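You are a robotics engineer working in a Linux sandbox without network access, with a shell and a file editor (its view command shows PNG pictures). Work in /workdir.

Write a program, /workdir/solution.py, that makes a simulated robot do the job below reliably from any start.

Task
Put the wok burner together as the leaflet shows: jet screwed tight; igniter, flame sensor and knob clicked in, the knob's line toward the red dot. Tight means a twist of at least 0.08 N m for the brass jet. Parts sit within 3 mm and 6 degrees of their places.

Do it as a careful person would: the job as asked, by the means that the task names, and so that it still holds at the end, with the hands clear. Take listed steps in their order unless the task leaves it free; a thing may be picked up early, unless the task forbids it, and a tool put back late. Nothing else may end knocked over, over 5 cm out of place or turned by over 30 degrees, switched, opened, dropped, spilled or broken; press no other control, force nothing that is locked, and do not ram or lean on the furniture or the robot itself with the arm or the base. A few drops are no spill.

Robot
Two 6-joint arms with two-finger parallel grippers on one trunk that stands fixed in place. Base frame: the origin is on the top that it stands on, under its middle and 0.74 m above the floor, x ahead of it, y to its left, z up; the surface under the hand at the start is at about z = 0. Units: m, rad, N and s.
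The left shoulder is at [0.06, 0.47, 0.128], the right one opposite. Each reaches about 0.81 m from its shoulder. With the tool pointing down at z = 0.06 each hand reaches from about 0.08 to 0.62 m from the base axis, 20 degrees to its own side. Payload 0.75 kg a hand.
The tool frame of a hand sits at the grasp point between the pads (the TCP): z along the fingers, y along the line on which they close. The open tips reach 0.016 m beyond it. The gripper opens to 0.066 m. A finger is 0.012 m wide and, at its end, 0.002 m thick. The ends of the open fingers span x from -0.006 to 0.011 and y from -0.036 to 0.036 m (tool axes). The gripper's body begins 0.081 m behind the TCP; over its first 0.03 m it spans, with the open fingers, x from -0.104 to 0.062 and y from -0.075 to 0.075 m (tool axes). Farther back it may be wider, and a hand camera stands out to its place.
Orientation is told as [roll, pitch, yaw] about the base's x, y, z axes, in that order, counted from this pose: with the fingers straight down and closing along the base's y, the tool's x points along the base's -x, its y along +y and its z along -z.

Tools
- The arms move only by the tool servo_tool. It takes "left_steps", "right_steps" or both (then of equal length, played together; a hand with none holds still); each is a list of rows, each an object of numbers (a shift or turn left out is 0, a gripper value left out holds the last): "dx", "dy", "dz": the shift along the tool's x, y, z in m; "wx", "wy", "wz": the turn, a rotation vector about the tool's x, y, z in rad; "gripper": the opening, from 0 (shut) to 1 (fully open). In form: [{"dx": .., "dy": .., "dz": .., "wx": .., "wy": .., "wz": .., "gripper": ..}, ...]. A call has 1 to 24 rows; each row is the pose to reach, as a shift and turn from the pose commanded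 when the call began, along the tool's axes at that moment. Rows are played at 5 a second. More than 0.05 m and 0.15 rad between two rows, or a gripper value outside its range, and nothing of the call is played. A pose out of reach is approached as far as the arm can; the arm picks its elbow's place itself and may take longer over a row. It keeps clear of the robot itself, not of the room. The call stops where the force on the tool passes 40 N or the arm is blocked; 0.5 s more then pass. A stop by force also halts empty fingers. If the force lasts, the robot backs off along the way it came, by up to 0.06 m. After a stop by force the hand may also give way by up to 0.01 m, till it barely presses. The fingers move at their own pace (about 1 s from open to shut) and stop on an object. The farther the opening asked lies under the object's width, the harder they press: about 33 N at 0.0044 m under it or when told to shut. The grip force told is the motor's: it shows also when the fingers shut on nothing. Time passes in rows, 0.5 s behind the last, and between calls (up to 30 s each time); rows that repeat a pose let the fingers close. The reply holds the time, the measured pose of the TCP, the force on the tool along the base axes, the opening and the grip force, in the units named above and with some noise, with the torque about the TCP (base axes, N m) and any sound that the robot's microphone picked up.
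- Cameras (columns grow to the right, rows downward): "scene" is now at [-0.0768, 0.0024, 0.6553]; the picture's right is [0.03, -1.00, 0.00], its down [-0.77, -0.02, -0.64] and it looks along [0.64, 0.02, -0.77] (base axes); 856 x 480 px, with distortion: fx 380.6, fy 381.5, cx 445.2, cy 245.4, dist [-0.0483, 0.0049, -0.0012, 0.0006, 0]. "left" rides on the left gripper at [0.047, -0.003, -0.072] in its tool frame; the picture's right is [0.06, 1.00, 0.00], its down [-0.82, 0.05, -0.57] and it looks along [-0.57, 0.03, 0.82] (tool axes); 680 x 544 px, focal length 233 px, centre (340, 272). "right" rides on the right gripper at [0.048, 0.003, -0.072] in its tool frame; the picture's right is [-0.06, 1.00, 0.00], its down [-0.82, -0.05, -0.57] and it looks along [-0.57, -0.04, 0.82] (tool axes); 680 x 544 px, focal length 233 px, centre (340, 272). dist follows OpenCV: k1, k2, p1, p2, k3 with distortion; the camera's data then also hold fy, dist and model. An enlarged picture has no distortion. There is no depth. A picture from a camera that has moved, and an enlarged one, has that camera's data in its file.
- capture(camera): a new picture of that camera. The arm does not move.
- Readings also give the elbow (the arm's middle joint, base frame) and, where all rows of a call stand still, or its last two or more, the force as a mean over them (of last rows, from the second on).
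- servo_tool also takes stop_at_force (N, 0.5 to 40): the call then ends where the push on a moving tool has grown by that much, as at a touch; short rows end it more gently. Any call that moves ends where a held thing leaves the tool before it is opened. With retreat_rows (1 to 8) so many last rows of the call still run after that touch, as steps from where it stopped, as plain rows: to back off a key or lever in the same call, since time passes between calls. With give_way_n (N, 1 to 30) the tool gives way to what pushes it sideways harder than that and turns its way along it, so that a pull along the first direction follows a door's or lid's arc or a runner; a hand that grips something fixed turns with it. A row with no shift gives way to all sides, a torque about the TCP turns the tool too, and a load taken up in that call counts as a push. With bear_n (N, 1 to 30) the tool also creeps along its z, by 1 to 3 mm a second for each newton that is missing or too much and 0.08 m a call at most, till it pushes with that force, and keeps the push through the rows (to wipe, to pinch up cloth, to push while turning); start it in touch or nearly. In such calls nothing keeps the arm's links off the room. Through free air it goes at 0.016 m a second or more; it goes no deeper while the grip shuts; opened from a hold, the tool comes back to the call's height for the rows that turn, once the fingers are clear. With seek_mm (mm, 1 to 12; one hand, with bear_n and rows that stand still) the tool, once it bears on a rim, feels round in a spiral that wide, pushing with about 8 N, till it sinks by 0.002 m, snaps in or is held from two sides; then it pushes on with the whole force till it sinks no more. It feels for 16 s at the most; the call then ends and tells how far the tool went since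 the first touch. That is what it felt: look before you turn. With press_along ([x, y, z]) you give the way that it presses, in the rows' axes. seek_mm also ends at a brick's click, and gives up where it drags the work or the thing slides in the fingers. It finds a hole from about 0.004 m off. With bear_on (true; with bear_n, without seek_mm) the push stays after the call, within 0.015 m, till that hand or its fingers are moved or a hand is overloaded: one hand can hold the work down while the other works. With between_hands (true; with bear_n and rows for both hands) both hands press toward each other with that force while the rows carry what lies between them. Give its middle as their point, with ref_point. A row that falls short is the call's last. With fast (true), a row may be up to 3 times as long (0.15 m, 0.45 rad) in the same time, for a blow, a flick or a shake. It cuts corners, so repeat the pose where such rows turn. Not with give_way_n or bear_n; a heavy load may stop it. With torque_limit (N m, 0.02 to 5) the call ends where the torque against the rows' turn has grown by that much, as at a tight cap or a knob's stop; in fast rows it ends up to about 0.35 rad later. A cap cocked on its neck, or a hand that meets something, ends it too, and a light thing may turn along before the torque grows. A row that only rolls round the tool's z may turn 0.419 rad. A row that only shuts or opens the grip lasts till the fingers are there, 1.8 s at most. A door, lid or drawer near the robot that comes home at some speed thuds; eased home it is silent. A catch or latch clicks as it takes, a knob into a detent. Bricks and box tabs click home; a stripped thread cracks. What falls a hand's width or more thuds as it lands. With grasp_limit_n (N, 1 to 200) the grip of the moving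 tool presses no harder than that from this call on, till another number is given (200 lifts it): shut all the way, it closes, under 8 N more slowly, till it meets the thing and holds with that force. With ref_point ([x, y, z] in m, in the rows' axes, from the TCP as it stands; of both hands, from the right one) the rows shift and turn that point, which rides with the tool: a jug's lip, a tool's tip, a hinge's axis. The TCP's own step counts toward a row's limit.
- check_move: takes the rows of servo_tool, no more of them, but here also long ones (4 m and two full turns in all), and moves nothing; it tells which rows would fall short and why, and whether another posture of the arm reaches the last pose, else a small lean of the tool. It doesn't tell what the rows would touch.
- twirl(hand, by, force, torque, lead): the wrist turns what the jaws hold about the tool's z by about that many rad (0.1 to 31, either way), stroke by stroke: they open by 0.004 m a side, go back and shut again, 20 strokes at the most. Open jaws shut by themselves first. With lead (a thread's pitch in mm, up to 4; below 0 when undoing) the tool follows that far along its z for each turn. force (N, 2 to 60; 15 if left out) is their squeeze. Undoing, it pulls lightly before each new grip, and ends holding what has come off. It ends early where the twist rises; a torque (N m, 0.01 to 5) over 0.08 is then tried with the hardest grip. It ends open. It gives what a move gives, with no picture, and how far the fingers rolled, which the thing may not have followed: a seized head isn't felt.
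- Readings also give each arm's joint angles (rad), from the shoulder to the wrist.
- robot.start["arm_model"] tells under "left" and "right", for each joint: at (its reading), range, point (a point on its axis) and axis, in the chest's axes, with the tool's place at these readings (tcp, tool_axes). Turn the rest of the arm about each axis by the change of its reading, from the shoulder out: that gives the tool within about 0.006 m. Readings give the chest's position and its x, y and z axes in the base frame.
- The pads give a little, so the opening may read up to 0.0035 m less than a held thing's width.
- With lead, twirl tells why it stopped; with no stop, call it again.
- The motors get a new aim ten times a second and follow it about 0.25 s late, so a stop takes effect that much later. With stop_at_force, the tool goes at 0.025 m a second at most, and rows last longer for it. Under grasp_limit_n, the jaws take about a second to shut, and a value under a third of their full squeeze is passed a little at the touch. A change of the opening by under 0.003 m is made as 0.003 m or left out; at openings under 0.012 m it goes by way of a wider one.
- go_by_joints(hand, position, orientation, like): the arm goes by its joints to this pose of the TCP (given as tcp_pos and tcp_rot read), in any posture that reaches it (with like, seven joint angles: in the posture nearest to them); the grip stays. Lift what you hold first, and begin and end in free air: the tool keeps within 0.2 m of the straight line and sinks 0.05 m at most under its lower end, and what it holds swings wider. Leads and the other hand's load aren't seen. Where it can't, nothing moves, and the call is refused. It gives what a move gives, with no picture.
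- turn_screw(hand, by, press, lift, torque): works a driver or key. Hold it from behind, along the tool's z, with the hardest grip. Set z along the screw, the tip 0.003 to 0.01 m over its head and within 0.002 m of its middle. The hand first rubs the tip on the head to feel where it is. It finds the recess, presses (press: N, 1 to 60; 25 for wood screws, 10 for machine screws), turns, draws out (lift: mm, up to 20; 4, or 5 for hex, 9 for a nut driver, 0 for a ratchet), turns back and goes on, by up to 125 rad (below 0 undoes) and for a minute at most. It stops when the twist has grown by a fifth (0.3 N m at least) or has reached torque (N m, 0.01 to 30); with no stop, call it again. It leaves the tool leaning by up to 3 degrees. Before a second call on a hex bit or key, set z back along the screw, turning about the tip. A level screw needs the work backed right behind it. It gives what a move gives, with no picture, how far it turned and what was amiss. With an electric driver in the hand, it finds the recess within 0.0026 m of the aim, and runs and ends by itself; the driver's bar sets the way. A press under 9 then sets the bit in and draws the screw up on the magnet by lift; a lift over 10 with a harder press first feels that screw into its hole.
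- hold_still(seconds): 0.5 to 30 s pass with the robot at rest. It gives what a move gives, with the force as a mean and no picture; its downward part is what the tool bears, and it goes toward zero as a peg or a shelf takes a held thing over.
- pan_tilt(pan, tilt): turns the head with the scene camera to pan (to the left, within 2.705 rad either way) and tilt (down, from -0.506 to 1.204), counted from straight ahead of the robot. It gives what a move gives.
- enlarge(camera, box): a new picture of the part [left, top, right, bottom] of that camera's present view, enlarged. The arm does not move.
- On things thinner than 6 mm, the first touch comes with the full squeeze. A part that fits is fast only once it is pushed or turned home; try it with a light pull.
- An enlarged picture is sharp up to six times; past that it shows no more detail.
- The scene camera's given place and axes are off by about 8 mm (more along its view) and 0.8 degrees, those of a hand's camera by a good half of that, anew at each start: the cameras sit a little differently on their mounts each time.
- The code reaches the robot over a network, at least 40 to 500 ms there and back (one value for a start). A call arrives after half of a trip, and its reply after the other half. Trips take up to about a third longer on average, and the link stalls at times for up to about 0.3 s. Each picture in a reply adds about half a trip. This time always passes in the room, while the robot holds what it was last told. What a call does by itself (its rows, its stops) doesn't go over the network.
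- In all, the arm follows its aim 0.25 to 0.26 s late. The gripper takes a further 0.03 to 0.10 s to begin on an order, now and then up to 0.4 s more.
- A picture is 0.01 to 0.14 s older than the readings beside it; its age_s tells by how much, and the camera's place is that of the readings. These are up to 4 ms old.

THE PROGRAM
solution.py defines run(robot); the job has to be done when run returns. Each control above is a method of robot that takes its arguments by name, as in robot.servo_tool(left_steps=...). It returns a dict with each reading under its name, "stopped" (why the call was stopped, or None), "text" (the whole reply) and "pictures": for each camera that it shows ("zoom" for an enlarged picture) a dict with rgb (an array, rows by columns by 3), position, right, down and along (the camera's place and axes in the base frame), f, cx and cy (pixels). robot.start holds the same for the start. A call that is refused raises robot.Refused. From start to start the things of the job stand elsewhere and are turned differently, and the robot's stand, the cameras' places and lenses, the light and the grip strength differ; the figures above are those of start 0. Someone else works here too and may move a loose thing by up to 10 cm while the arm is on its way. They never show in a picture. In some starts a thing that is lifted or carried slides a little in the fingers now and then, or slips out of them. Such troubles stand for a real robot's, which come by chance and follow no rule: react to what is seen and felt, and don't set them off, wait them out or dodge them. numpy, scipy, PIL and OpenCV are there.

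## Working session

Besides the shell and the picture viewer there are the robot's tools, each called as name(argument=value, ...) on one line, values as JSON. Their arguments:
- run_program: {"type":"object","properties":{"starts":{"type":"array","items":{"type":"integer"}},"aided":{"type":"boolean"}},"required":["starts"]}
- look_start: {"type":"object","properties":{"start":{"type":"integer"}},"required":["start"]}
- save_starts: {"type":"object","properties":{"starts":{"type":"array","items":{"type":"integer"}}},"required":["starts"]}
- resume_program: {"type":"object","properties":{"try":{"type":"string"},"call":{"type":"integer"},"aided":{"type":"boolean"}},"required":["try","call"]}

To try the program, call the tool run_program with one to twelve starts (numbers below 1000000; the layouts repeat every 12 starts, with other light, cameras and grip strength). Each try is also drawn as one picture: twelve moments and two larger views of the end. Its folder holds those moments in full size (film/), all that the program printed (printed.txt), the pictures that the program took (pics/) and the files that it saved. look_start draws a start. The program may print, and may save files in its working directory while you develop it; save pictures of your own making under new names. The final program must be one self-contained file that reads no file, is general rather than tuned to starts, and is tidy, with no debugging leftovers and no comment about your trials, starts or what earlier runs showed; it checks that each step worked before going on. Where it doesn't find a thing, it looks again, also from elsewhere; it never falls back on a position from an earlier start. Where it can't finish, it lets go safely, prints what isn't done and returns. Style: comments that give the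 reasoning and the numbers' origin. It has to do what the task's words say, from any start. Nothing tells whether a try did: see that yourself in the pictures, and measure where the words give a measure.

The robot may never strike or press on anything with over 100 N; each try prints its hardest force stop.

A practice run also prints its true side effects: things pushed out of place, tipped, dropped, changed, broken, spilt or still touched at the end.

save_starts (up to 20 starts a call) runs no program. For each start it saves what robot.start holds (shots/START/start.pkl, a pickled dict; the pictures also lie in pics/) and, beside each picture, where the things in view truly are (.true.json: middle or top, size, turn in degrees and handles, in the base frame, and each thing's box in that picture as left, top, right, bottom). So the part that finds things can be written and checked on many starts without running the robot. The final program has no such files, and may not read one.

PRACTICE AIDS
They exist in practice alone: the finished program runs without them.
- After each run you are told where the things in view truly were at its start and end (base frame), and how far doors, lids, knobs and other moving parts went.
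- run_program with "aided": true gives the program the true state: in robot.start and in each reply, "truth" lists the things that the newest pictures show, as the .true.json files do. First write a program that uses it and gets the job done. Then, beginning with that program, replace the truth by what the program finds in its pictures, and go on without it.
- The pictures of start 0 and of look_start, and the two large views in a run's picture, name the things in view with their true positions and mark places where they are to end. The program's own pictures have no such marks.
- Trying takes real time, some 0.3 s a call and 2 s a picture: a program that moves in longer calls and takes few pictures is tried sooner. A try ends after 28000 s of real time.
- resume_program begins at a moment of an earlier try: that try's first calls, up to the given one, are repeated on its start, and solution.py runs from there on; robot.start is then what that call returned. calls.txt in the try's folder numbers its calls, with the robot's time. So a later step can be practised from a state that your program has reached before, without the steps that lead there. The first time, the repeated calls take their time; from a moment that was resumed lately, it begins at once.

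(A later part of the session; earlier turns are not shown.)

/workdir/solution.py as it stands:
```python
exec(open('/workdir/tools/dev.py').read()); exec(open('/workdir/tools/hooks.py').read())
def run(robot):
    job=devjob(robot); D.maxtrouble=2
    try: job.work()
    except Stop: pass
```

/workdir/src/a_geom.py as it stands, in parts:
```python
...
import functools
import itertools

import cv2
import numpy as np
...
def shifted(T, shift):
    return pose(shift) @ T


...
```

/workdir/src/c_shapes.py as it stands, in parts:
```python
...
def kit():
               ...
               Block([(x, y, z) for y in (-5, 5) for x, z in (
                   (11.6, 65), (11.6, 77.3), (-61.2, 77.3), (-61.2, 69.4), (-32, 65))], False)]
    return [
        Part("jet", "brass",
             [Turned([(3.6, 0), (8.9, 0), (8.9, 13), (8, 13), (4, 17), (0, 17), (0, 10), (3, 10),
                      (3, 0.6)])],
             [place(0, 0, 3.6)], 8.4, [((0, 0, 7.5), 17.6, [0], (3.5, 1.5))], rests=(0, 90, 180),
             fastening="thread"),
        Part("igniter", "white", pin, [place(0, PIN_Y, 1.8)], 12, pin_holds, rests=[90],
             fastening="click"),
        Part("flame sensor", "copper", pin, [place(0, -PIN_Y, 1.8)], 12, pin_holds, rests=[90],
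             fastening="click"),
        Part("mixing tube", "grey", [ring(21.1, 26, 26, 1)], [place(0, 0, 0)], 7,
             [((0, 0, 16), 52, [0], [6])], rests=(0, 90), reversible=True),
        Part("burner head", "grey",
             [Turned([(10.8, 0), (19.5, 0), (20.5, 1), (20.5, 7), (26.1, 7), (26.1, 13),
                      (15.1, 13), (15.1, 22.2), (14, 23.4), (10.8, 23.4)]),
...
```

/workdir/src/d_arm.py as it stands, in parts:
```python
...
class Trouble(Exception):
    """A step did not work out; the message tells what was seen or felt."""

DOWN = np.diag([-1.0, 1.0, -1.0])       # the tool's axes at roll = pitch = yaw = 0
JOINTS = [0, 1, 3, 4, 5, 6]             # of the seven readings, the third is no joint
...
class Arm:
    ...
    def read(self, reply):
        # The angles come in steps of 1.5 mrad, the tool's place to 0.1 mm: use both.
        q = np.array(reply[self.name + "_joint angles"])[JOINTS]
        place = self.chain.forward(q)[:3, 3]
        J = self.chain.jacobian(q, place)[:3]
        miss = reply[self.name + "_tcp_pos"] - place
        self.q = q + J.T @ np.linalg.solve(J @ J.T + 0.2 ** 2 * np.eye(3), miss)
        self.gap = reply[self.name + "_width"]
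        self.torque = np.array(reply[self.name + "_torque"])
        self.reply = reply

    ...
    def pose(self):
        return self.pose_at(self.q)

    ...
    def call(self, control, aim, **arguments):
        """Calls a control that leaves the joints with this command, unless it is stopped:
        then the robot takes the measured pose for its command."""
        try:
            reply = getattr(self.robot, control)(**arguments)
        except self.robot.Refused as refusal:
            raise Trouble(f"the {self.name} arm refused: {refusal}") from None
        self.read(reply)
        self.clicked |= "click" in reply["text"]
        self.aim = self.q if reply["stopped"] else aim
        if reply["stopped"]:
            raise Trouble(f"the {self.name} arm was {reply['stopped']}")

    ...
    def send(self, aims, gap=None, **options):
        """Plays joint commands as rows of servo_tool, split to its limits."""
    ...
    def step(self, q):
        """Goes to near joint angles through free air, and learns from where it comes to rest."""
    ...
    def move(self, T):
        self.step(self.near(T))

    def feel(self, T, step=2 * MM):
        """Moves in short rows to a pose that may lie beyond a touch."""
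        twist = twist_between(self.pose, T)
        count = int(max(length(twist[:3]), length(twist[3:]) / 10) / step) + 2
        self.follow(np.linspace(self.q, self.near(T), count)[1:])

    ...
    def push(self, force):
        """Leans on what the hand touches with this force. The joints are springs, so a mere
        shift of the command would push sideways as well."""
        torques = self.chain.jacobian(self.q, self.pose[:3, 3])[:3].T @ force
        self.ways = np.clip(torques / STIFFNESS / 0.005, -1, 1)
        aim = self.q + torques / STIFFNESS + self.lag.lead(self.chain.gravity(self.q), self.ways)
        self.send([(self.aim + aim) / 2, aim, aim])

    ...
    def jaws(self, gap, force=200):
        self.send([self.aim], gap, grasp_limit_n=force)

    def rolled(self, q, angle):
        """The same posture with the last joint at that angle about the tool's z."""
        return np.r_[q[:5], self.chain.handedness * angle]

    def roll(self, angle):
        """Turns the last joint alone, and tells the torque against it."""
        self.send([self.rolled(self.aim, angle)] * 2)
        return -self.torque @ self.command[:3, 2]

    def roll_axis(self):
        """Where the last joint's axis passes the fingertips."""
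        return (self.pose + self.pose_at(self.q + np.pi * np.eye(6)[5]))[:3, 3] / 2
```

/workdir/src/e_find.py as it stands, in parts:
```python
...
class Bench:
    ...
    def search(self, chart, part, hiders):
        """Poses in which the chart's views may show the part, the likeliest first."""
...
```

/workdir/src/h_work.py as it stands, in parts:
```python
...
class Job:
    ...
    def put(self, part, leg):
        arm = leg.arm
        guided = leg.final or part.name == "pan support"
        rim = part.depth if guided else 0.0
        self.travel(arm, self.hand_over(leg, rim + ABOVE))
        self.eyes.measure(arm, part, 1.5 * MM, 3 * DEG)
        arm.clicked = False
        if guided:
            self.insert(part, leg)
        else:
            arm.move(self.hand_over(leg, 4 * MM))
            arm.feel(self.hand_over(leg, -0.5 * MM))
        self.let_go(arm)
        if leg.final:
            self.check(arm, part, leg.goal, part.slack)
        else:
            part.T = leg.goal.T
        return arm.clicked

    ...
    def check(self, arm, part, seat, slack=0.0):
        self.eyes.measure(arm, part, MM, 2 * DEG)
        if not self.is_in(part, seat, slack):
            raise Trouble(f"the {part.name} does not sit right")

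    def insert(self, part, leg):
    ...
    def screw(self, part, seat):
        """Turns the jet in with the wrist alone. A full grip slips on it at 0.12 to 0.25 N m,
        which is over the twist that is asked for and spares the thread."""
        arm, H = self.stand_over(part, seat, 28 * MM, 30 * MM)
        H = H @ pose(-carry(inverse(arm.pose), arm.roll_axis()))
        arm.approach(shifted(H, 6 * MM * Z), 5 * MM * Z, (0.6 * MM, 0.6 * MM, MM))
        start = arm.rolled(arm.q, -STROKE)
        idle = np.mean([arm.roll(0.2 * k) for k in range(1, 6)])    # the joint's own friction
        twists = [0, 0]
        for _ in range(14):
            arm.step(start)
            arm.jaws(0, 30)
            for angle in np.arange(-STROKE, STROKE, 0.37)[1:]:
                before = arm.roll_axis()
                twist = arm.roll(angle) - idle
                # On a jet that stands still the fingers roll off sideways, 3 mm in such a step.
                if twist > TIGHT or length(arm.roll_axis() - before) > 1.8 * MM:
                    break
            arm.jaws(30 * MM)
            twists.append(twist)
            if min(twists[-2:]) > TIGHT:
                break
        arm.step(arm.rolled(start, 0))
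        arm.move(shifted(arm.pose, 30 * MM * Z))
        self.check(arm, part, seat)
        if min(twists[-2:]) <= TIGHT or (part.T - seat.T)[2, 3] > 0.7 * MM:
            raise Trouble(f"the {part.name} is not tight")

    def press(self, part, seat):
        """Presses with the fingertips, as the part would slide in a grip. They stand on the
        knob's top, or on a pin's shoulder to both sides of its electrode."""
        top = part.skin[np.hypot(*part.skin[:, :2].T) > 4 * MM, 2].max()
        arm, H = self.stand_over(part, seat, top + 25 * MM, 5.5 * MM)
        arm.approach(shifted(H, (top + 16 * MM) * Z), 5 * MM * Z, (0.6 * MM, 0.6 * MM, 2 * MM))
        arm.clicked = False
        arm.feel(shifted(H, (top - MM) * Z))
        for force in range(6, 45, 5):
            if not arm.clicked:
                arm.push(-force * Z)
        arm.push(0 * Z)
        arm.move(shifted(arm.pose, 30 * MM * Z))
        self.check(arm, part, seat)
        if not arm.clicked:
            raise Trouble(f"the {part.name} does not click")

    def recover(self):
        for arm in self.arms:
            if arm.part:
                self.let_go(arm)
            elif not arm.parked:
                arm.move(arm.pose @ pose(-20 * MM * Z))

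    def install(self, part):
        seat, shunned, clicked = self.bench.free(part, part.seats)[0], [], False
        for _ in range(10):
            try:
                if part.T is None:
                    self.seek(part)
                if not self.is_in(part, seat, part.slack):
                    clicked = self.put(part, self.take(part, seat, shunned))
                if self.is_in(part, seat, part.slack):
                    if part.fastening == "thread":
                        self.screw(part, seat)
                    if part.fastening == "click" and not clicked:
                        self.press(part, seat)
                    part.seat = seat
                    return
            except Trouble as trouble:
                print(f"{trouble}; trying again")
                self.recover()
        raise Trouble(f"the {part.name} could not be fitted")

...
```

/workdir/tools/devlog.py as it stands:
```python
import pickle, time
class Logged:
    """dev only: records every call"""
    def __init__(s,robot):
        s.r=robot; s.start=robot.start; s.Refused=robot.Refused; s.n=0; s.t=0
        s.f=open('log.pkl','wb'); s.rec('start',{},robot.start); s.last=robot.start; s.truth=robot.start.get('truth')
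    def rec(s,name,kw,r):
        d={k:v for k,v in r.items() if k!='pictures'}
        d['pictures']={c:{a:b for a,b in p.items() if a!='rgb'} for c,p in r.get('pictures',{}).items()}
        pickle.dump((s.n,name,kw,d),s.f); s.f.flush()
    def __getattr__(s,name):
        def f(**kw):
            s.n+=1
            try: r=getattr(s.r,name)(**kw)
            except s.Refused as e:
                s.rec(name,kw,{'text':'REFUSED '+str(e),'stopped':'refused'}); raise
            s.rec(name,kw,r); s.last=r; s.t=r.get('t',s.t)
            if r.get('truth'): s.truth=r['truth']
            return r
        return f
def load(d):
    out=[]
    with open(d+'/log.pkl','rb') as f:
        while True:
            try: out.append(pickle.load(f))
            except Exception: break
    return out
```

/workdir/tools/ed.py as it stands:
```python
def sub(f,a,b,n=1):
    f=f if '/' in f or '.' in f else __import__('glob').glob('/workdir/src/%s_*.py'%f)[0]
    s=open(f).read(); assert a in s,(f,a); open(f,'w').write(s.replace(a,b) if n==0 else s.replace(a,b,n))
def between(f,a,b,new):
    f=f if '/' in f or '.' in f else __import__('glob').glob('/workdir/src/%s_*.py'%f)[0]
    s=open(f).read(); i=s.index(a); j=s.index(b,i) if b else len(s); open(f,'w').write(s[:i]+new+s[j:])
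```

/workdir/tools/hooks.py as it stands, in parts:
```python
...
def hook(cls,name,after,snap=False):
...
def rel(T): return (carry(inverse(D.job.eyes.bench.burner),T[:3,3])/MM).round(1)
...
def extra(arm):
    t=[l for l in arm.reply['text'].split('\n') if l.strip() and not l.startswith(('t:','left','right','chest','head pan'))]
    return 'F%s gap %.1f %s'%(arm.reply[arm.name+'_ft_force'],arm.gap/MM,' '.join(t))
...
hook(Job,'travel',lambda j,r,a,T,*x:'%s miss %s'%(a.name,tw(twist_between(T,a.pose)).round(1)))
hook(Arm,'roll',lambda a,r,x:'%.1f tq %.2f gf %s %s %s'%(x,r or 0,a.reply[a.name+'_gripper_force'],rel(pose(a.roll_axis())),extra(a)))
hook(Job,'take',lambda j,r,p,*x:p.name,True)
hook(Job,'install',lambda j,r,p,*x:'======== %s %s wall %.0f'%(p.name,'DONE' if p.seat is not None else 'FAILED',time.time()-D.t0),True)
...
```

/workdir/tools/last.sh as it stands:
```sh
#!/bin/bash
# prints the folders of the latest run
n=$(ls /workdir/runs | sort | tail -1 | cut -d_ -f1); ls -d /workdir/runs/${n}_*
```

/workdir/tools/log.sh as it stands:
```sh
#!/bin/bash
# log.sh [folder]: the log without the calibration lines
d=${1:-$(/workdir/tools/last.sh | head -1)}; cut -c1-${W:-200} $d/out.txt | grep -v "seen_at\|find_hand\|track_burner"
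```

run_program(starts=[120,127], aided=true)

```text
start 120: the program ran to its end; ended at 466 s after 362 calls; force stops 2, the hardest at 40 N; side effects: ring igniter is still touched; picture: runs/020_start120/film.png
truly, at the start (base frame, m): grey mixing tube middle [0.274, 0.262, 0.017], turned -40.0 degrees; grey burner head middle [0.428, 0.256, 0.016], turned -93.0 degrees; large brass flame ring middle [0.423, 0.433, 0.01], turned 141.0 degrees; black cover ring middle [0.249, 0.425, 0.01], turned 109.0 degrees; small brass crown middle [0.303, -0.154, 0.013], turned -93.0 degrees; black centre disc middle [0.299, -0.239, 0.011], turned -93.0 degrees; black pan support arm middle [0.433, -0.15, 0.043], turned -3.0 degrees; black pan support arm middle [0.431, -0.21, 0.043], turned -3.0 degrees; black pan support arm middle [0.428, -0.27, 0.043], turned -3.0 degrees; black pan support arm middle [0.425, -0.33, 0.043], turned -3.0 degrees; green bezel middle [0.3, -0.329, 0.014], turned -93.0 degrees; brass jet middle [0.201, -0.178, 0.012], turned -89.0 degrees; white igniter middle [0.247, -0.155, 0.01], turned -96.0 degrees; copper flame sensor middle [0.18, -0.39, 0.002], turned -96.0 degrees; black control knob middle [0.135, -0.27, 0.003], turned 133.0 degrees; steel burner base middle [0.347, 0.044, 0.036], turned -93.0 degrees
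truly, at the end (base frame, m): grey mixing tube middle [0.274, 0.262, 0.017], turned -40.0 degrees; grey burner head middle [0.428, 0.256, 0.016], turned -93.0 degrees; large brass flame ring middle [0.423, 0.433, 0.01], turned 141.0 degrees; black cover ring middle [0.249, 0.426, 0.01], turned 109.0 degrees; small brass crown middle [0.303, -0.154, 0.013], turned -93.0 degrees; black centre disc middle [0.299, -0.239, 0.011], turned -93.0 degrees; black pan support arm middle [0.434, -0.15, 0.043], turned -3.0 degrees; black pan support arm middle [0.431, -0.21, 0.043], turned -3.0 degrees; black pan support arm middle [0.428, -0.27, 0.043], turned -3.0 degrees; black pan support arm middle [0.425, -0.33, 0.043], turned -3.0 degrees; green bezel middle [0.3, -0.329, 0.014], turned -93.0 degrees; brass jet middle [0.359, 0.045, 0.061], turned 10.0 degrees; white igniter middle [0.362, 0.114, 0.071], turned 71.0 degrees; copper flame sensor middle [0.18, -0.391, 0.001], turned -87.0 degrees; black control knob middle [0.135, -0.27, 0.003], turned 133.0 degrees; steel burner base middle [0.347, 0.046, 0.036], turned -93.0 degrees
the jet is not tight; trying again
the left arm was stopped in row 2 (left hand): the force on the tool passed its limit at 40 N (the readings are from after the stop); the commanded pose is now the measured one; trying again
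the left arm was stopped in row 2 (left hand): the force on the tool passed its limit at 40 N (the readings are from after the stop); the commanded pose is now the measured one; trying again

start 127: the program ran to its end; ended at 332 s after 284 calls; force stops 3, the hardest at 40 N; side effects: ring igniter is still touched; picture: runs/020_start127/film.png
truly, at the start (base frame, m): grey mixing tube middle [0.174, 0.269, 0.008], turned -121.0 degrees; grey burner head middle [0.447, 0.259, 0.019], turned -96.0 degrees; large brass flame ring middle [0.475, 0.446, 0.014], turned 164.0 degrees; black cover ring middle [0.298, 0.418, 0.013], turned 139.0 degrees; small brass crown middle [0.352, -0.369, 0.016], turned 149.0 degrees; black centre disc middle [0.295, -0.168, 0.014], turned -172.0 degrees; black pan support arm middle [0.432, -0.147, 0.046], turned -6.0 degrees; black pan support arm middle [0.426, -0.206, 0.046], turned -6.0 degrees; black pan support arm middle [0.42, -0.266, 0.046], turned -6.0 degrees; black pan support arm middle [0.414, -0.326, 0.046], turned -6.0 degrees; green bezel middle [0.289, -0.319, 0.018], turned -96.0 degrees; brass jet middle [0.148, -0.121, 0.004], turned 115.0 degrees; white igniter middle [0.272, -0.229, 0.013], turned 5.0 degrees; copper flame sensor middle [0.174, -0.278, 0.013], turned 139.0 degrees; black control knob middle [0.134, -0.221, 0.006], turned 69.0 degrees; steel burner base middle [0.355, 0.052, 0.039], turned -96.0 degrees
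truly, at the end (base frame, m): grey mixing tube middle [0.174, 0.269, 0.008], turned -121.0 degrees; grey burner head middle [0.447, 0.259, 0.019], turned -96.0 degrees; large brass flame ring middle [0.475, 0.446, 0.014], turned 164.0 degrees; black cover ring middle [0.298, 0.418, 0.013], turned 139.0 degrees; small brass crown middle [0.352, -0.369, 0.016], turned 149.0 degrees; black centre disc middle [0.295, -0.168, 0.014], turned -172.0 degrees; black pan support arm middle [0.432, -0.147, 0.046], turned -6.0 degrees; black pan support arm middle [0.426, -0.206, 0.046], turned -6.0 degrees; black pan support arm middle [0.42, -0.266, 0.046], turned -6.0 degrees; black pan support arm middle [0.414, -0.326, 0.046], turned -6.0 degrees; green bezel middle [0.289, -0.319, 0.018], turned -96.0 degrees; brass jet middle [0.368, 0.051, 0.065], turned 29.0 degrees; white igniter middle [0.375, 0.119, 0.075], turned -149.0 degrees; copper flame sensor middle [0.174, -0.278, 0.013], turned 54.0 degrees; black control knob middle [0.134, -0.221, 0.006], turned 69.0 degrees; steel burner base middle [0.355, 0.052, 0.039], turned -96.0 degrees
the left arm was stopped in row 3 (left hand): the force on the tool passed its limit at 40 N (the readings are from after the stop); the commanded pose is now the measured one; trying again
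the left arm was stopped in row 3 (left hand): the force on the tool passed its limit at 40 N (the readings are from after the stop); the commanded pose is now the measured one; trying again
the left arm was stopped in row 3 (left hand): the force on the tool passed its limit at 40 N (the readings are from after the stop); the commanded pose is now the measured one; trying again
```

```bash
cd /workdir; W=170 tools/log.sh runs/020_start127 | tail -n +30 | awk '!/ roll /{print} / roll /{printf "%s/%s ", $4,$6}'
```

```text
  48    72 travel right miss [-0.5 -0.1 -1.  -0.3  0.3  0.2]  (0.1s) 
  51    74 leg jet n430 tot 5.3 | L th15 [lean13 c1.0] [lean15 c1.3]  (2.8s) 
  53    87 travel left miss [-2.2  1.   1.7 -0.2  0.2  0. ]  (0.2s) 
  54    87 inspect left jet at [-202.8 -191.6  -56.9] tilt 0.3 yaw -47.2 ERR [-2.3  2.4 -0.4] tilt 0/0 0.88/190 0.41/198 (0.1s) 
  56    89 move left miss [-0.6  0.4 -1.   0.1  0.2 -0.3] F[0.7, -3.3, 3.6] gap 29.9   (0.0s) 
  57    89 inspect left jet at [-202.7 -192.2  -57. ] tilt 0.2 yaw -47.2 ERR [-2.3  1.8 -0.5] tilt 0/0 0.88/194 0.54/186 (0.1s) 
  59    91 move left miss [ 0.4 -0.2  0.4 -0.2  0.   0.3] F[-1.3, 17.7, 2.2] gap 29.9   (0.0s) 
  60    92 jaws F[-1.0, 8.8, 1.6] gap 16.5   (0.0s) 
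  61    94 feel left miss [-0.2 -0.7 -0.   0.2 -0.1  0.1] F[0.7, -0.2, -6.3] gap 16.5   (0.0s) 
  61    94 take jet 0.88/190 0.41/198 0.88/194 0.54/186 (3.2s) 
  62    97 travel left miss [ 2.1  1.1 -1.  -0.  -0.1  0.2]  (0.2s) 
  65    97 measure left jet at [ 1.4  0.9 26.2] tilt 0.4 yaw -120.2 ERR [ 0.   0.4 -0.3] tilt 0/0 inhand [ 1.6  0.  -0.2 -0.2  0.   0.3] 0.66/796 0.67/890 0.69/323 (0.3s)
  73   105 approach left miss [-0.3  0.1 -0.3 -0.1 -0.3  0.1] F[-0.2, -0.7, 3.4] gap 16.5   (0.0s) 
  76   105 measure left jet at [-0.4  0.2 14.2] tilt 0.3 yaw -120.3 ERR [-0.1 -0.   0.7] tilt 0/0 inhand [ 1.6 -0.  -0.3 -0.2  0.1  0.3] 0.67/811 0.64/744 0.67/322 (0.3s)
  77   108 feel left miss [ 0.3 -0.2  6.2 -0.2 -0.1  0. ] F[1.8, -1.2, 13.5] gap 16.5   (0.0s) 
  78   109 push 0 [-0.8 -2.  13.2] F[-6.7, 7.0, -3.2] gap 16.5   (0.0s) 
  79   110 jaws F[0.6, 0.0, -0.6] gap 29.6   (0.0s) 
  81   112 move left miss [-0.1  0.3  0.6  0.  -0.1 -0.1] F[-0.1, -0.7, -6.0] gap 29.6   (0.0s) 
  84   112 measure left jet at [-0.1  0.1  6.9] tilt 0.3 yaw -120.2 ERR [-0.8 -0.1 -0.6] tilt 0/0 0.67/898 0.66/1271 0.70/454 (0.4s) 
  85   115 travel left miss [-0.8  0.3 -0.3  0.2 -0.1 -0. ]  (0.0s) 
  88   115 measure left jet at [-0.1  0.1  6.9] tilt 0.1 yaw -120.2 ERR [-0.8 -0.1 -0.6] tilt 0/0 0.69/862 0.69/1210 0.63/356 (0.3s) 
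  92   119 approach left miss [ 0.2  0.  -0.2 -0.   0.1  0.2] F[2.2, -2.8, 4.1] gap 29.6   (0.0s) 
0.2/0.07 0.4/0.03 0.6/0.02 0.8/0.01 1.0/0.07  100   130 jaws F[9.4, -12.5, -0.5] gap 16.8   (0.0s) 
-2.2/0.03 -1.9/-0.04 -1.5/0.09 -1.1/0.08 -0.7/0.05 -0.4/0.09 -0.0/0.11 0.4/0.06 0.7/0.03 1.1/0.05 1.5/0.04 1.8/0.04 2.2/0.04 2.6/0.03  115   144 jaws F[0.1, 0.7, -4.9] gap 30.4   (0.0s) 
 118   150 jaws F[-0.2, 0.4, 3.0] gap 16.5   (0.0s) 
-2.2/0.00 -1.9/0.09 -1.5/0.06 -1.1/0.09 -0.7/0.05 -0.4/0.04 -0.0/0.07 0.4/0.04 0.7/0.04 1.1/0.03 1.5/0.06 1.8/0.04 2.2/0.05 2.6/0.04  133   165 jaws F[-2.9, 2.2, 1.4] gap 30.4   (0.0s) 
 136   171 jaws F[5.7, -10.0, -0.4] gap 16.5   (0.0s) 
-2.2/0.10 -1.9/0.03 -1.5/0.05 -1.1/0.06 -0.7/0.06 -0.4/0.04 -0.0/0.03 0.4/0.06 0.7/0.07 1.1/0.02 1.5/0.06 1.8/0.09 2.2/0.06 2.6/0.07  151   186 jaws F[5.4, -6.8, -2.5] gap 29.6   (0.0s) 
 154   192 jaws F[-9.9, 13.4, 0.5] gap 16.8   (0.0s) 
-2.2/0.03 -1.9/0.04 -1.5/0.05 -1.1/0.08 -0.7/0.05 -0.4/0.06 -0.0/0.10 0.4/0.07 0.7/0.11 1.1/0.26  165   203 jaws F[-2.3, 3.9, -0.4] gap 29.6   (0.0s) 
 168   208 jaws F[11.2, -15.2, -0.1] gap 16.8   (0.0s) 
-2.2/0.12 -1.9/0.18  171   211 jaws F[7.3, -9.7, -1.1] gap 29.9   (0.0s) 
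 175   216 move left miss [ 0.1  0.5  1.8  0.1 -0.1 -0.2] F[5.1, -7.1, -2.4] gap 29.9   (0.0s) 
 178   216 measure left jet at [-0.  -0.   3.8] tilt 0.3 yaw -120.2 ERR [-0.7 -0.1 -0.7] tilt 0/0 0.67/858 0.69/1237 0.67/415 (0.4s) 
 178   216 install ======== jet DONE wall 362 0.69/862 0.69/1210 0.63/356 0.67/858 0.69/1237 0.67/415 (5.7s) 
 178   216 leg igniter n49 tot 5.6 | R th-45 [lean47 c1.1] [lean-45 c1.5]  (0.4s) 
 180   225 travel right miss [ 0.2 -0.6  0.8  0.1 -0.4 -0. ]  (0.1s) 
 181   225 inspect right igniter at [ -46.6 -284.4  -39.5] tilt 89.4 yaw 10.9 ERR [-1.2  0.9 -0.2] tilt 89/90 0.53/129 0.42/143 0.71/129 0.40/126 0.22/135 0.30/108 (0.6s)
 183   228 move right miss [ 0.2 -1.2  0.1 -0.3 -0.2  0.2] F[-3.2, -7.2, 2.7] gap 24.4   (0.0s) 
 184   228 inspect right igniter at [ -46.2 -284.4  -39.3] tilt 89.5 yaw 11.0 ERR [-0.8  0.8 -0. ] tilt 90/90 0.72/126 0.46/143 (0.1s) 
 186   230 move right miss [ 0.6  1.5  1.7  0.2 -0.2  0. ] F[-3.5, -6.6, 5.5] gap 24.4   (0.0s) 
 202   245 approach right miss [ 0.3  0.2  1.5  0.1 -0.3  0.5] F[-7.0, -7.7, 11.9] gap 24.4   (0.1s) 
 203   246 jaws F[-4.7, -10.7, 11.9] gap 10.7   (0.0s) 
 204   247 feel right miss [-0.3 -1.3 -2.  -0.1  0.3 -0.1] F[-0.2, -0.8, -7.1] gap 10.7   (0.0s) 
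 204   247 take igniter 0.71/129 0.40/126 0.22/135 0.30/108 0.72/126 0.46/143 (1.3s) 
 206   255 travel right miss [ 1.5  0.2 -4.4  0.1  0.2 -0.1]  (0.2s) 
 209   255 measure right igniter at [ 1.  69.6 24.7] tilt 0.4 yaw -135.1 ERR [-0.3 -0.2 -0.8] tilt 0/1 inhand [ 2.5  0.  -0.4  0.2  0.6  0. ] 0.00/0 0.75/473 0.67/102 (0.
 221   266 approach right miss [-0.3  0.3  0.7  0.3 -0.2 -0.1] F[1.0, 2.3, 3.7] gap 10.7   (0.0s) 
 224   266 measure right igniter at [-0.3 69.3 17.4] tilt 0.5 yaw -135.0 ERR [ 0.2  0.7 -1.1] tilt 1/0 inhand [ 2.6 -0.  -0.4  0.3  0.6  0.1] 0.85/12 0.78/392 0.66/102 (0
 225   269 feel right miss [ 0.2  0.1  3.2  0.3 -0.3  0.2] F[-4.5, -12.7, 3.3] gap 10.7   (0.0s) 
 226   270 push 0 [ 0.8 69.9 19.3] F[5.1, 12.0, 1.5] gap 10.7   (0.0s) 
 227   271 jaws F[3.3, 10.3, -0.9] gap 23.8   (0.0s) 
 229   273 move right miss [ 0.5 -0.2  0.4  0.1 -0.  -0.1] F[5.8, 14.7, -1.8] gap 23.8   (0.0s) 
 232   273 measure right igniter at [-0.2 69.   2.2] tilt 0.6 yaw -134.8 ERR [-0.4  0.7 -1.3] tilt 1/0 0.91/92 0.79/426 0.66/121 (0.3s) 
 235   285 travel left miss [ 0.9  2.7 -2.1  0.1 -0.1  0.1]  (0.1s) 
 238   285 measure left igniter at [ 0.2 69.1  2.3] tilt 0.5 yaw -134.8 ERR [-0.4  0.6 -1.2] tilt 0/0 0.66/760 0.67/740 0.61/240 (0.3s) 
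 246   292 approach left miss [-0.1 -0.1  0.9 -0.   0.  -0.2] F[-0.1, -1.3, 3.9] gap 5.5   (0.0s) 
 247   295 feel left miss [ 1.3 -1.4  3.2 -0.3 -0.2  0.1] F[5.5, -5.3, 14.7] gap 5.5   (0.0s) 
 248   296 push 6 [ 1.4 67.8 35.7] F[4.9, -6.0, 14.3] gap 5.5   (0.0s) 
 249   297 push 11 [ 0.6 68.2 34.9] F[5.0, -5.3, 17.0] gap 5.5 heard: snap  (0.0s) 
 250   298 push 16 [ 0.5 68.3 34.9] F[4.5, -6.7, 19.5] gap 5.5   (0.0s) 
 251   300 push 21 [ 0.4 68.3 35. ] F[10.5, -13.5, 32.5] gap 5.5   (0.0s) 
 252   301 push 26 [ 0.4 68.3 35. ] F[-2.8, 1.9, 1.3] gap 5.5 stops so far: 1, the hardest at 40 N stopped in row 3 (left hand): the force on the tool passed its limit at
 252   301 RECOVER <run_path>.Trouble: the left arm was stopped in row 3 (left hand): the force on the tool passed its limit at 40 N (the readings are from after the stop
 254   303 move left miss [0.  0.2 0.4 0.2 0.1 0. ] F[1.5, -0.6, -5.1] gap 5.5 stops so far: 1, the hardest at 40 N  (0.0s) 
 255   304 travel left miss [ 0.7  0.6  0.5  0.1 -0.2  0.1]  (0.0s) 
 258   304 measure left igniter at [ 0.1 69.   1. ] tilt 0.3 yaw -134.8 ERR [-0.4  0.4 -1.5] tilt 0/0 0.66/760 0.68/800 0.65/214 (0.3s) 
 262   308 approach left miss [-0.3  0.1  0.3  0.   0.1 -0.2] F[0.7, -0.8, 5.1] gap 5.5 stops so far: 1, the hardest at 40 N  (0.0s) 
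 263   311 feel left miss [-0.4  0.   2.3  0.1  0.1  0.1] F[4.1, -4.3, 14.9] gap 5.5 stops so far: 1, the hardest at 40 N  (0.0s) 
 264   312 push 6 [-0.3 68.9 34.9] F[5.1, -4.3, 13.3] gap 5.5 stops so far: 1, the hardest at 40 N  (0.0s) 
 265   313 push 11 [-0.5 69.2 35. ] F[7.4, -6.8, 21.0] gap 5.5 stops so far: 1, the hardest at 40 N  (0.0s) 
 266   314 push 16 [-0.5 69.2 35. ] F[5.5, -7.3, 23.6] gap 5.5 stops so far: 1, the hardest at 40 N  (0.0s) 
 267   315 push 21 [-0.5 69.3 35. ] F[9.7, -11.5, 31.9] gap 5.5 stops so far: 1, the hardest at 40 N  (0.0s) 
 268   316 push 26 [-0.5 69.1 34.9] F[1.4, -1.4, 4.6] gap 5.5 stops so far: 2, the hardest at 40 N stopped in row 3 (left hand): the force on the tool passed its limit at
 268   316 RECOVER <run_path>.Trouble: the left arm was stopped in row 3 (left hand): the force on the tool passed its limit at 40 N (the readings are from after the stop
 270   318 move left miss [-0.1  0.3 -0.7 -0.  -0.1 -0. ] F[0.8, -0.4, -5.7] gap 5.5 stops so far: 2, the hardest at 40 N  (0.0s) 
 271   320 travel left miss [ 0.2 -0.5  1.6 -0.1 -0.2 -0.1]  (0.0s) 
 274   320 measure left igniter at [ 0.1 69.   1.1] tilt 0.3 yaw -134.8 ERR [-0.5  0.4 -1.4] tilt 0/0 0.67/778 0.67/802 0.65/213 (0.3s) 
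 278   324 approach left miss [ 0.  -0.3  0.4 -0.1  0.   0. ] F[0.5, -1.6, 4.0] gap 5.5 stops so far: 2, the hardest at 40 N  (0.0s) 
 279   326 feel left miss [ 1.2 -0.3  2.3  0.  -0.1  0.1] F[0.4, 0.4, 6.0] gap 5.5 stops so far: 2, the hardest at 40 N  (0.0s) 
 280   327 push 6 [ 1.2 68.8 34.8] F[3.0, -2.1, 12.1] gap 5.5 stops so far: 2, the hardest at 40 N  (0.0s) 
 281   328 push 11 [ 1.3 68.9 34.8] F[7.5, -6.5, 21.3] gap 5.5 stops so far: 2, the hardest at 40 N  (0.0s) 
 282   330 push 16 [ 1.2 69.  34.9] F[6.7, -6.1, 24.2] gap 5.5 stops so far: 2, the hardest at 40 N  (0.0s) 
 283   331 push 21 [ 1.2 69.  35. ] F[8.0, -9.3, 29.1] gap 5.5 stops so far: 2, the hardest at 40 N  (0.0s) 
 284   332 push 26 [ 1.3 68.9 34.7] F[-2.1, 3.7, 2.1] gap 5.5 stops so far: 3, the hardest at 40 N stopped in row 3 (left hand): the force on the tool passed its limit at
 284   332 RECOVER <run_path>.Trouble: the left arm was stopped in row 3 (left hand): the force on the tool passed its limit at 40 N (the readings are from after the stop
 284   332 install ======== igniter FAILED wall 552 0.66/760 0.68/800 0.65/214 0.67/778 0.67/802 0.65/213 (3.7s) 
```

```bash
cd /workdir; W=150 tools/log.sh runs/020_start120 | tail -n +45 | awk '!/ roll /{print} / roll /{printf "%s/%s ", $4,$6}' | head -90
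```

```text
  77   109 push 0 [-1.  -0.6 11.5] F[6.9, 13.8, 2.4] gap 16.6   (0.0s) 
  78   111 jaws F[1.5, 3.0, 1.1] gap 29.5   (0.0s) 
  80   113 move right miss [ 0.5 -0.6  1.2  0.2  0.1 -0.2] F[1.6, 1.0, -5.4] gap 29.5   (0.0s) 
  83   113 measure right jet at [0.  0.1 6.8] tilt 0.4 yaw -150.4 ERR [-0.6 -0.6  0.3] tilt 0/0 0.66/728 0.64/1290 0.67/450 (0.4s) 
  86   125 travel left miss [-0.2 -1.7  0.3 -0.1 -0.1  0.1]  (0.1s) 
  89   125 measure left jet at [0.  0.  6.8] tilt 0.2 yaw -150.4 ERR [-0.6 -0.5  0.3] tilt 0/0 0.67/830 0.71/1233 0.67/362 (0.3s) 
  93   130 approach left miss [ 0.1 -0.1  0.3  0.   0.2 -0. ] F[1.7, -3.0, 3.6] gap 30.0   (0.0s) 
0.2/0.03 0.4/0.03 0.6/0.03 0.8/0.01 1.0/0.06  101   141 jaws F[-1.0, 3.1, -0.1] gap 16.6   (0.0s) 
-2.2/0.06 -1.9/0.06 -1.5/0.03 -1.1/0.09 -0.7/0.02 -0.4/0.09 -0.0/0.04 0.4/0.03 0.7/0.02 1.1/0.09 1.5/0.07 1.8/0.05 2.2/0.03 2.6/0.05  116   157 jaws F[2.1, -1.7, -1.6] gap 30.4   (0.0s) 
 119   164 jaws F[7.7, -9.9, 2.3] gap 16.6   (0.0s) 
-2.2/0.02 -1.9/0.07 -1.5/0.06 -1.1/0.04 -0.7/0.06 -0.4/0.07 -0.0/0.07 0.4/0.05 0.7/0.01 1.1/0.10 1.5/0.05 1.8/0.05 2.2/0.11 2.6/0.04  134   184 jaws F[2.6, -5.9, 1.1] gap 24.9   (0.0s) 
 137   191 jaws F[-0.9, -1.3, -0.4] gap 16.3   (0.0s) 
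-2.2/0.06 -1.9/0.07 -1.5/0.09 -1.1/0.07 -0.7/0.09 -0.4/0.08 -0.0/0.03 0.4/0.07 0.7/0.07 1.1/0.06 1.5/0.03 1.8/0.04 2.2/0.07 2.6/0.03  152   207 jaws F[-2.6, 2.6, -2.3] gap 30.4   (0.0s) 
 155   214 jaws F[2.6, -3.2, -0.4] gap 16.6   (0.0s) 
-2.2/0.08 -1.9/0.06 -1.5/0.03 -1.1/0.10 -0.7/0.07 -0.4/0.05 -0.0/0.03 0.4/0.08 0.7/0.17  165   225 jaws F[-0.8, 2.5, -1.2] gap 29.7   (0.0s) 
 168   231 jaws F[-8.5, 11.7, 0.3] gap 16.6   (0.0s) 
-2.2/0.07 -1.9/0.02  171   234 jaws F[0.9, -1.7, -0.6] gap 29.7   (0.0s) 
 174   238 jaws F[1.9, -4.5, -0.3] gap 16.6   (0.0s) 
-2.2/0.04 -1.9/0.01  177   241 jaws F[-1.5, 1.7, -2.1] gap 29.7   (0.0s) 
 180   244 jaws F[1.7, -5.4, -0.6] gap 16.6   (0.0s) 
-2.2/0.10 -1.9/0.01  183   247 jaws F[-2.0, 1.3, -1.1] gap 29.7   (0.0s) 
 186   251 jaws F[3.1, -5.3, 0.3] gap 16.6   (0.0s) 
-2.2/0.04 -1.9/-0.04  189   254 jaws F[0.9, -2.5, -0.5] gap 29.7   (0.0s) 
 192   258 jaws F[3.4, -5.3, 0.1] gap 16.6   (0.0s) 
-2.2/0.07 -1.9/0.02  195   261 jaws F[-1.0, 1.1, -2.0] gap 29.7   (0.0s) 
 198   265 jaws F[3.0, -5.2, 0.1] gap 16.5   (0.0s) 
-2.2/0.07 -1.9/0.01  201   268 jaws F[-1.0, 0.2, -1.2] gap 29.5   (0.0s) 
 204   271 jaws F[3.2, -5.8, -0.2] gap 16.6   (0.0s) 
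-2.2/0.08 -1.9/0.00  207   274 jaws F[-0.7, 1.1, -1.5] gap 29.7   (0.0s) 
 210   278 jaws F[3.0, -5.1, 1.3] gap 16.6   (0.0s) 
-2.2/0.03 -1.9/0.00  213   281 jaws F[-2.0, 1.1, -2.0] gap 29.5   (0.0s) 
 216   285 jaws F[2.6, -4.7, 1.3] gap 16.5   (0.0s) 
-2.2/0.05 -1.9/0.04  219   288 jaws F[-1.8, 2.4, -2.7] gap 29.7   (0.0s) 
 222   292 jaws F[2.9, -4.3, 0.9] gap 16.6   (0.0s) 
-2.2/0.03 -1.9/0.00  225   295 jaws F[5.3, -7.2, 0.8] gap 29.7   (0.0s) 
 229   300 move left miss [ 0.   0.5 -1.8  0.2  0.1  0. ] F[-0.4, 0.8, -5.7] gap 29.7   (0.0s) 
 232   300 measure left jet at [-0.1  0.2  3.8] tilt 0.5 yaw -150.4 ERR [-0.3 -0.1  0.3] tilt 0/0 0.66/859 0.69/1315 0.65/397 (0.4s) 
 232   300 RECOVER <run_path>.Trouble: the jet is not tight
 234   304 move left miss [ 0.2 -0.1 -0.  -0.  -0.1 -0. ] F[-0.9, 2.2, -5.5] gap 29.7   (0.0s) 
 235   305 travel left miss [ 0.6 -0.2  1.2  0.2 -0.   0.3]  (0.0s) 
 238   305 measure left jet at [0.  0.2 3.8] tilt 0.4 yaw -150.4 ERR [-0.2 -0.1  0.3] tilt 0/0 0.68/849 0.71/1236 0.62/392 (0.4s) 
 242   310 approach left miss [ 0.  -0.   0.2  0.1  0.1  0.3] F[1.3, -2.6, 4.4] gap 29.7   (0.0s) 
0.2/0.06 0.4/0.01 0.6/0.02 0.8/0.02 1.0/0.06  250   321 jaws F[-1.1, 2.7, -0.3] gap 16.6   (0.0s) 
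-2.2/0.00  252   323 jaws F[4.6, -6.3, 1.4] gap 30.4   (0.0s) 
 255   327 jaws F[6.5, -10.4, 2.6] gap 16.6   (0.0s) 
-2.2/0.13  257   329 jaws F[5.0, -8.3, 2.2] gap 29.8   (0.0s) 
 260   332 jaws F[1.4, -2.0, 0.9] gap 16.6   (0.0s) 
-2.2/0.20  262   334 jaws F[-0.1, 1.1, -1.5] gap 29.8   (0.0s) 
 266   340 move left miss [-0.1  0.6 -1.4  0.2 -0.  -0.1] F[1.4, -0.5, -4.9] gap 29.8   (0.0s) 
 269   340 measure left jet at [-0.   0.1  3.8] tilt 0.4 yaw -150.4 ERR [-0.3 -0.2  0.3] tilt 0/0 0.67/869 0.71/1311 0.66/402 (0.3s) 
 269   340 install ======== jet DONE wall 534 0.68/849 0.71/1236 0.62/392 0.67/869 0.71/1311 0.66/402 (5.9s) 
 269   340 leg igniter n56 tot 7.7 | R th60 [lean-33 c2.9] [lean60 c1.8]  (2.2s) 
 271   351 travel right miss [-0.7  0.2  0.6 -0.   0.  -0.1]  (0.1s) 
 272   351 inspect right igniter at [ -80.9 -196.3  -37.1] tilt 93.4 yaw 116.7 ERR [3.3 0.2 0.7] tilt 93/90 0.49/144 0.70/84 (0.1s) 
 272   351 leg igniter n39 tot 5.4 | R th52 [lean-41 c1.3] [lean52 c1.0]  (0.3s) 
 274   358 travel right miss [ 0.1  0.7  0.1  0.  -0.3 -0.2]  (0.1s) 
 275   358 inspect right igniter at [-121.5 -214.8  -38.4] tilt 91.3 yaw 110.4 ERR [ 0.  -1.6  0.2] tilt 91/90 0.50/151 0.62/157 (0.1s) 
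 275   358 leg igniter n225 tot 8.6 | R th90 [lean-1 c0.0] [-70. -43.   6.][lean0 c0.3] | L th-52 [lean38 c1.3] [lean-52 c1.0]  (3.5s) 
 277   368 travel right miss [-0.2 -0.   0.1 -0.3  0.1  0.3]  (0.1s) 
 278   368 inspect right igniter at [-121.1 -214.4  -38.4] tilt 91.0 yaw -156.7 ERR [ 0.4 -1.2  0.2] tilt 91/90 0.61/159 0.51/152 (0.1s) 
 280   371 move right miss [ 0.1  0.7 -0.2  0.1 -0.   0.1] F[1.3, 1.2, 4.6] gap 23.6   (0.0s) 
 281   371 inspect right igniter at [-121.2 -214.4  -38.5] tilt 91.3 yaw -156.6 ERR [ 0.3 -1.2 -0. ] tilt 91/90 0.61/158 0.52/152 (0.1s) 
 283   373 move right miss [ 0.2 -0.2  0.2 -0.1 -0.1 -0. ] F[0.3, 0.2, 3.3] gap 23.6   (0.0s) 
 284   374 jaws F[-1.0, -0.8, 5.3] gap 10.8   (0.0s) 
 285   376 feel right miss [-1.1 -0.6 -1.  -0.2  0.3 -0. ] F[-1.3, -0.3, -6.4] gap 10.8   (0.0s) 
 285   376 take igniter 0.50/151 0.62/157 0.61/159 0.51/152 0.61/158 0.52/152 (6.6s) 
 286   379 travel right miss [-0.5 -0.4  0.7 -0.   0.1 -0.5]  (0.1s) 
 289   379 measure right igniter at [-71.2 -42.7  21.6] tilt 90.4 yaw -129.6 ERR [ 0.3 -0.9 -0.6] tilt 90/89 inhand [0.2 0.2 0.2 0.1 0.5 0.1] 0.71/551
 291   382 move right miss [ 0.  -0.2  0.1  0.   0.  -0. ] F[9.5, 20.1, 0.3] gap 10.8   (0.0s) 
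 292   383 feel right miss [-0.2 -0.   0.4  0.   0.1 -0. ] F[1.6, 2.9, 4.1] gap 10.8   (0.0s) 
 293   384 push 0 [-59.4 -23.9   2.8] F[0.7, 0.4, -1.2] gap 10.8   (0.0s) 
 294   386 jaws F[5.9, 11.7, 1.9] gap 23.8   (0.0s) 
 296   388 move right miss [-0.1 -0.7 -0.3 -0.2  0.  -0. ] F[-0.3, 0.3, -5.6] gap 23.8   (0.0s) 
 296   388 leg igniter n21 tot 4.8 | L th60 [lean-30 c0.5] [lean60 c1.3]  (0.1s) 
 298   396 travel left miss [-1.4  1.5 -1.   0.4  0.2 -0.1]  (0.1s) 
 299   396 inspect left igniter at [-71.1 -42.8   5.5] tilt 89.2 yaw 60.2 ERR [-0.7 -1.  -0.3] tilt 89/90 0.67/151 0.45/131 (0.1s) 
 301   399 move left miss [ 0.9  0.2  1.2 -0.2 -0.   0.1] F[2.1, -1.6, 5.0] gap 23.8   (0.0s) 
 302   399 inspect left igniter at [-71.1 -43.1   6.1] tilt 89.5 yaw 61.3 ERR [-0.6 -1.3  0.2] tilt 89/90 0.72/146 0.51/150 (0.1s) 
 304   401 move left miss [ 0.1  0.4  0.9 -0.  -0.2  0.1] F[1.4, -0.3, 5.2] gap 23.8   (0.0s) 
 305   402 jaws F[3.6, -2.4, 6.1] gap 10.8   (0.0s) 
 306   404 feel left miss [-0.2  0.5 -2.3  0.3 -0.   0.1] F[0.1, 1.3, -6.6] gap 10.8   (0.0s) 
 306   404 take igniter 0.67/151 0.45/131 0.72/146 0.51/150 (0.5s) 
 308   411 travel left miss [-0.6 -0.8 -1.3  0.1 -0.1 -0. ]  (0.1s) 
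 311   411 measure left igniter at [-1.3 69.  26.7] tilt 1.4 yaw -119.6 ERR [-0.8  0.2 -0.8] tilt 1/1 inhand [-0.1  0.   0.6 -0.4  1.1 -0.2] 0.65/771 
 319   420 approach left miss [ 0.6  0.   0.8 -0.1 -0.1  0. ] F[2.2, -0.7, 4.4] gap 10.8   (0.0s) 
 322   420 measure left igniter at [ 0.5 69.1 16.7] tilt 0.1 yaw -119.6 ERR [-0.8 -0.3 -0.8] tilt 0/0 inhand [-0.1  0.   0.6 -0.4  1.1 -0.2] 0.66/785 
 323   423 feel left miss [ 0.6 -0.   3.4 -0.3 -0.1  0.2] F[2.5, 0.6, 6.0] gap 10.8   (0.0s) 
 324   424 push 0 [-0.4 67.1 22.7] F[4.7, -0.3, 0.6] gap 10.8   (0.0s) 
 325   426 jaws F[-0.8, -0.8, 0.2] gap 23.8   (0.0s) 
 327   428 move left miss [-0.2 -1.1 -0.2  0.1  0.   0.3] F[-1.9, 0.3, -6.9] gap 23.8   (0.0s) 
```

```bash
cd /workdir; cat > /tmp/e.py <<'EOF'
import sys; sys.path.insert(0,'/workdir/tools')
from ed import *
between('d','    def roll(self, angle):','    def roll_axis','''    def roll(self, angle, torque):
        """Turns the last joint alone toward that angle, till it meets that much torque.
        Tells whether it did. One full call of rows is slow enough for the stop's delay."""
        try:
            self.send(np.linspace(self.aim, self.rolled(self.aim, angle), ROWS + 1)[1:],
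                      torque_limit=torque)
        except Stopped as stop:
            return "torque" in str(stop)
        return False

''')
sub('d','''DOWN = np.diag''','''class Stopped(Trouble):
    """The robot ended a move by itself."""


DOWN = np.diag''')
sub('d','raise Trouble(f"the {self.name} arm was','raise Stopped(f"the {self.name} arm was')
sub('d','''self.clicked |= "click" in reply["text"]''','''self.clicked |= bool(re.search("heard:.*(snap|click)", reply["text"]))''')
sub('d','''        self.torque = np.array(reply[self.name + "_torque"])
''','')
sub('a','import itertools\n','import itertools\nimport re\n')
sub('c','PIN_Y, 1.8)], 12,','PIN_Y, 1.1)], 12.7,',0)
between('h','        idle = np.mean(','    def press(self','''        for _ in range(10):
            arm.step(start)
            arm.jaws(0, 30)
            # The reading scatters by 0.03 N m. A stop soon after a fresh grip is no chance.
            tight = arm.roll(STROKE, TIGHT + 0.03) and abs(arm.q - start)[5] < 1.2
            arm.push(0 * Z)
            arm.jaws(30 * MM)
            if tight:
                break
        arm.step(arm.rolled(start, 0))
        arm.move(shifted(arm.pose, 30 * MM * Z))
        self.check(arm, part, seat)
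        if not tight or (part.T - seat.T)[2, 3] > 0.8 * MM:
            raise Trouble(f"the {part.name} is not tight")

''')
between('h','        arm.clicked = False\n        arm.feel(shifted(H, (top - MM)','    def recover','''        arm.clicked, hard = False, False
        arm.feel(shifted(H, (top + MM) * Z))
        try:
            for force in range(6, 40, 4):
                if not arm.clicked:
                    arm.push(-force * Z)
        except Stopped:
            hard = force > 20       # at the robot's limit of 40 N, friction included
        arm.push(0 * Z)
        arm.move(shifted(H, (top + 30 * MM) * Z))
        self.check(arm, part, seat)
        # Without a click it has to be down already: a loose pin stands 1.2 mm proud.
        if not (arm.clicked or (hard and (part.T - seat.T)[2, 3] < 0.6 * MM)):
            raise Trouble(f"the {part.name} does not click")

''')
between('tools/hooks.py',"hook(Arm,'roll'","hook(Job,'take'","""hook(Arm,'roll',lambda a,r,*x:'%s q6 %.2f tq %s gf %s %s %s'%(r,a.q[5],a.reply[a.name+'_torque'],a.reply[a.name+'_gripper_force'],rel(pose(a.roll_axis())),extra(a)))\n""")
EOF
python3 /tmp/e.py;  python3 -c "exec(open('solution.py').read())"; (for i in 1 2 3 4 5 6; do sleep 60; top -b -n1 | head -12; done > /tmp/top.txt 2>&1 &)
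```

```text
(no output)
```

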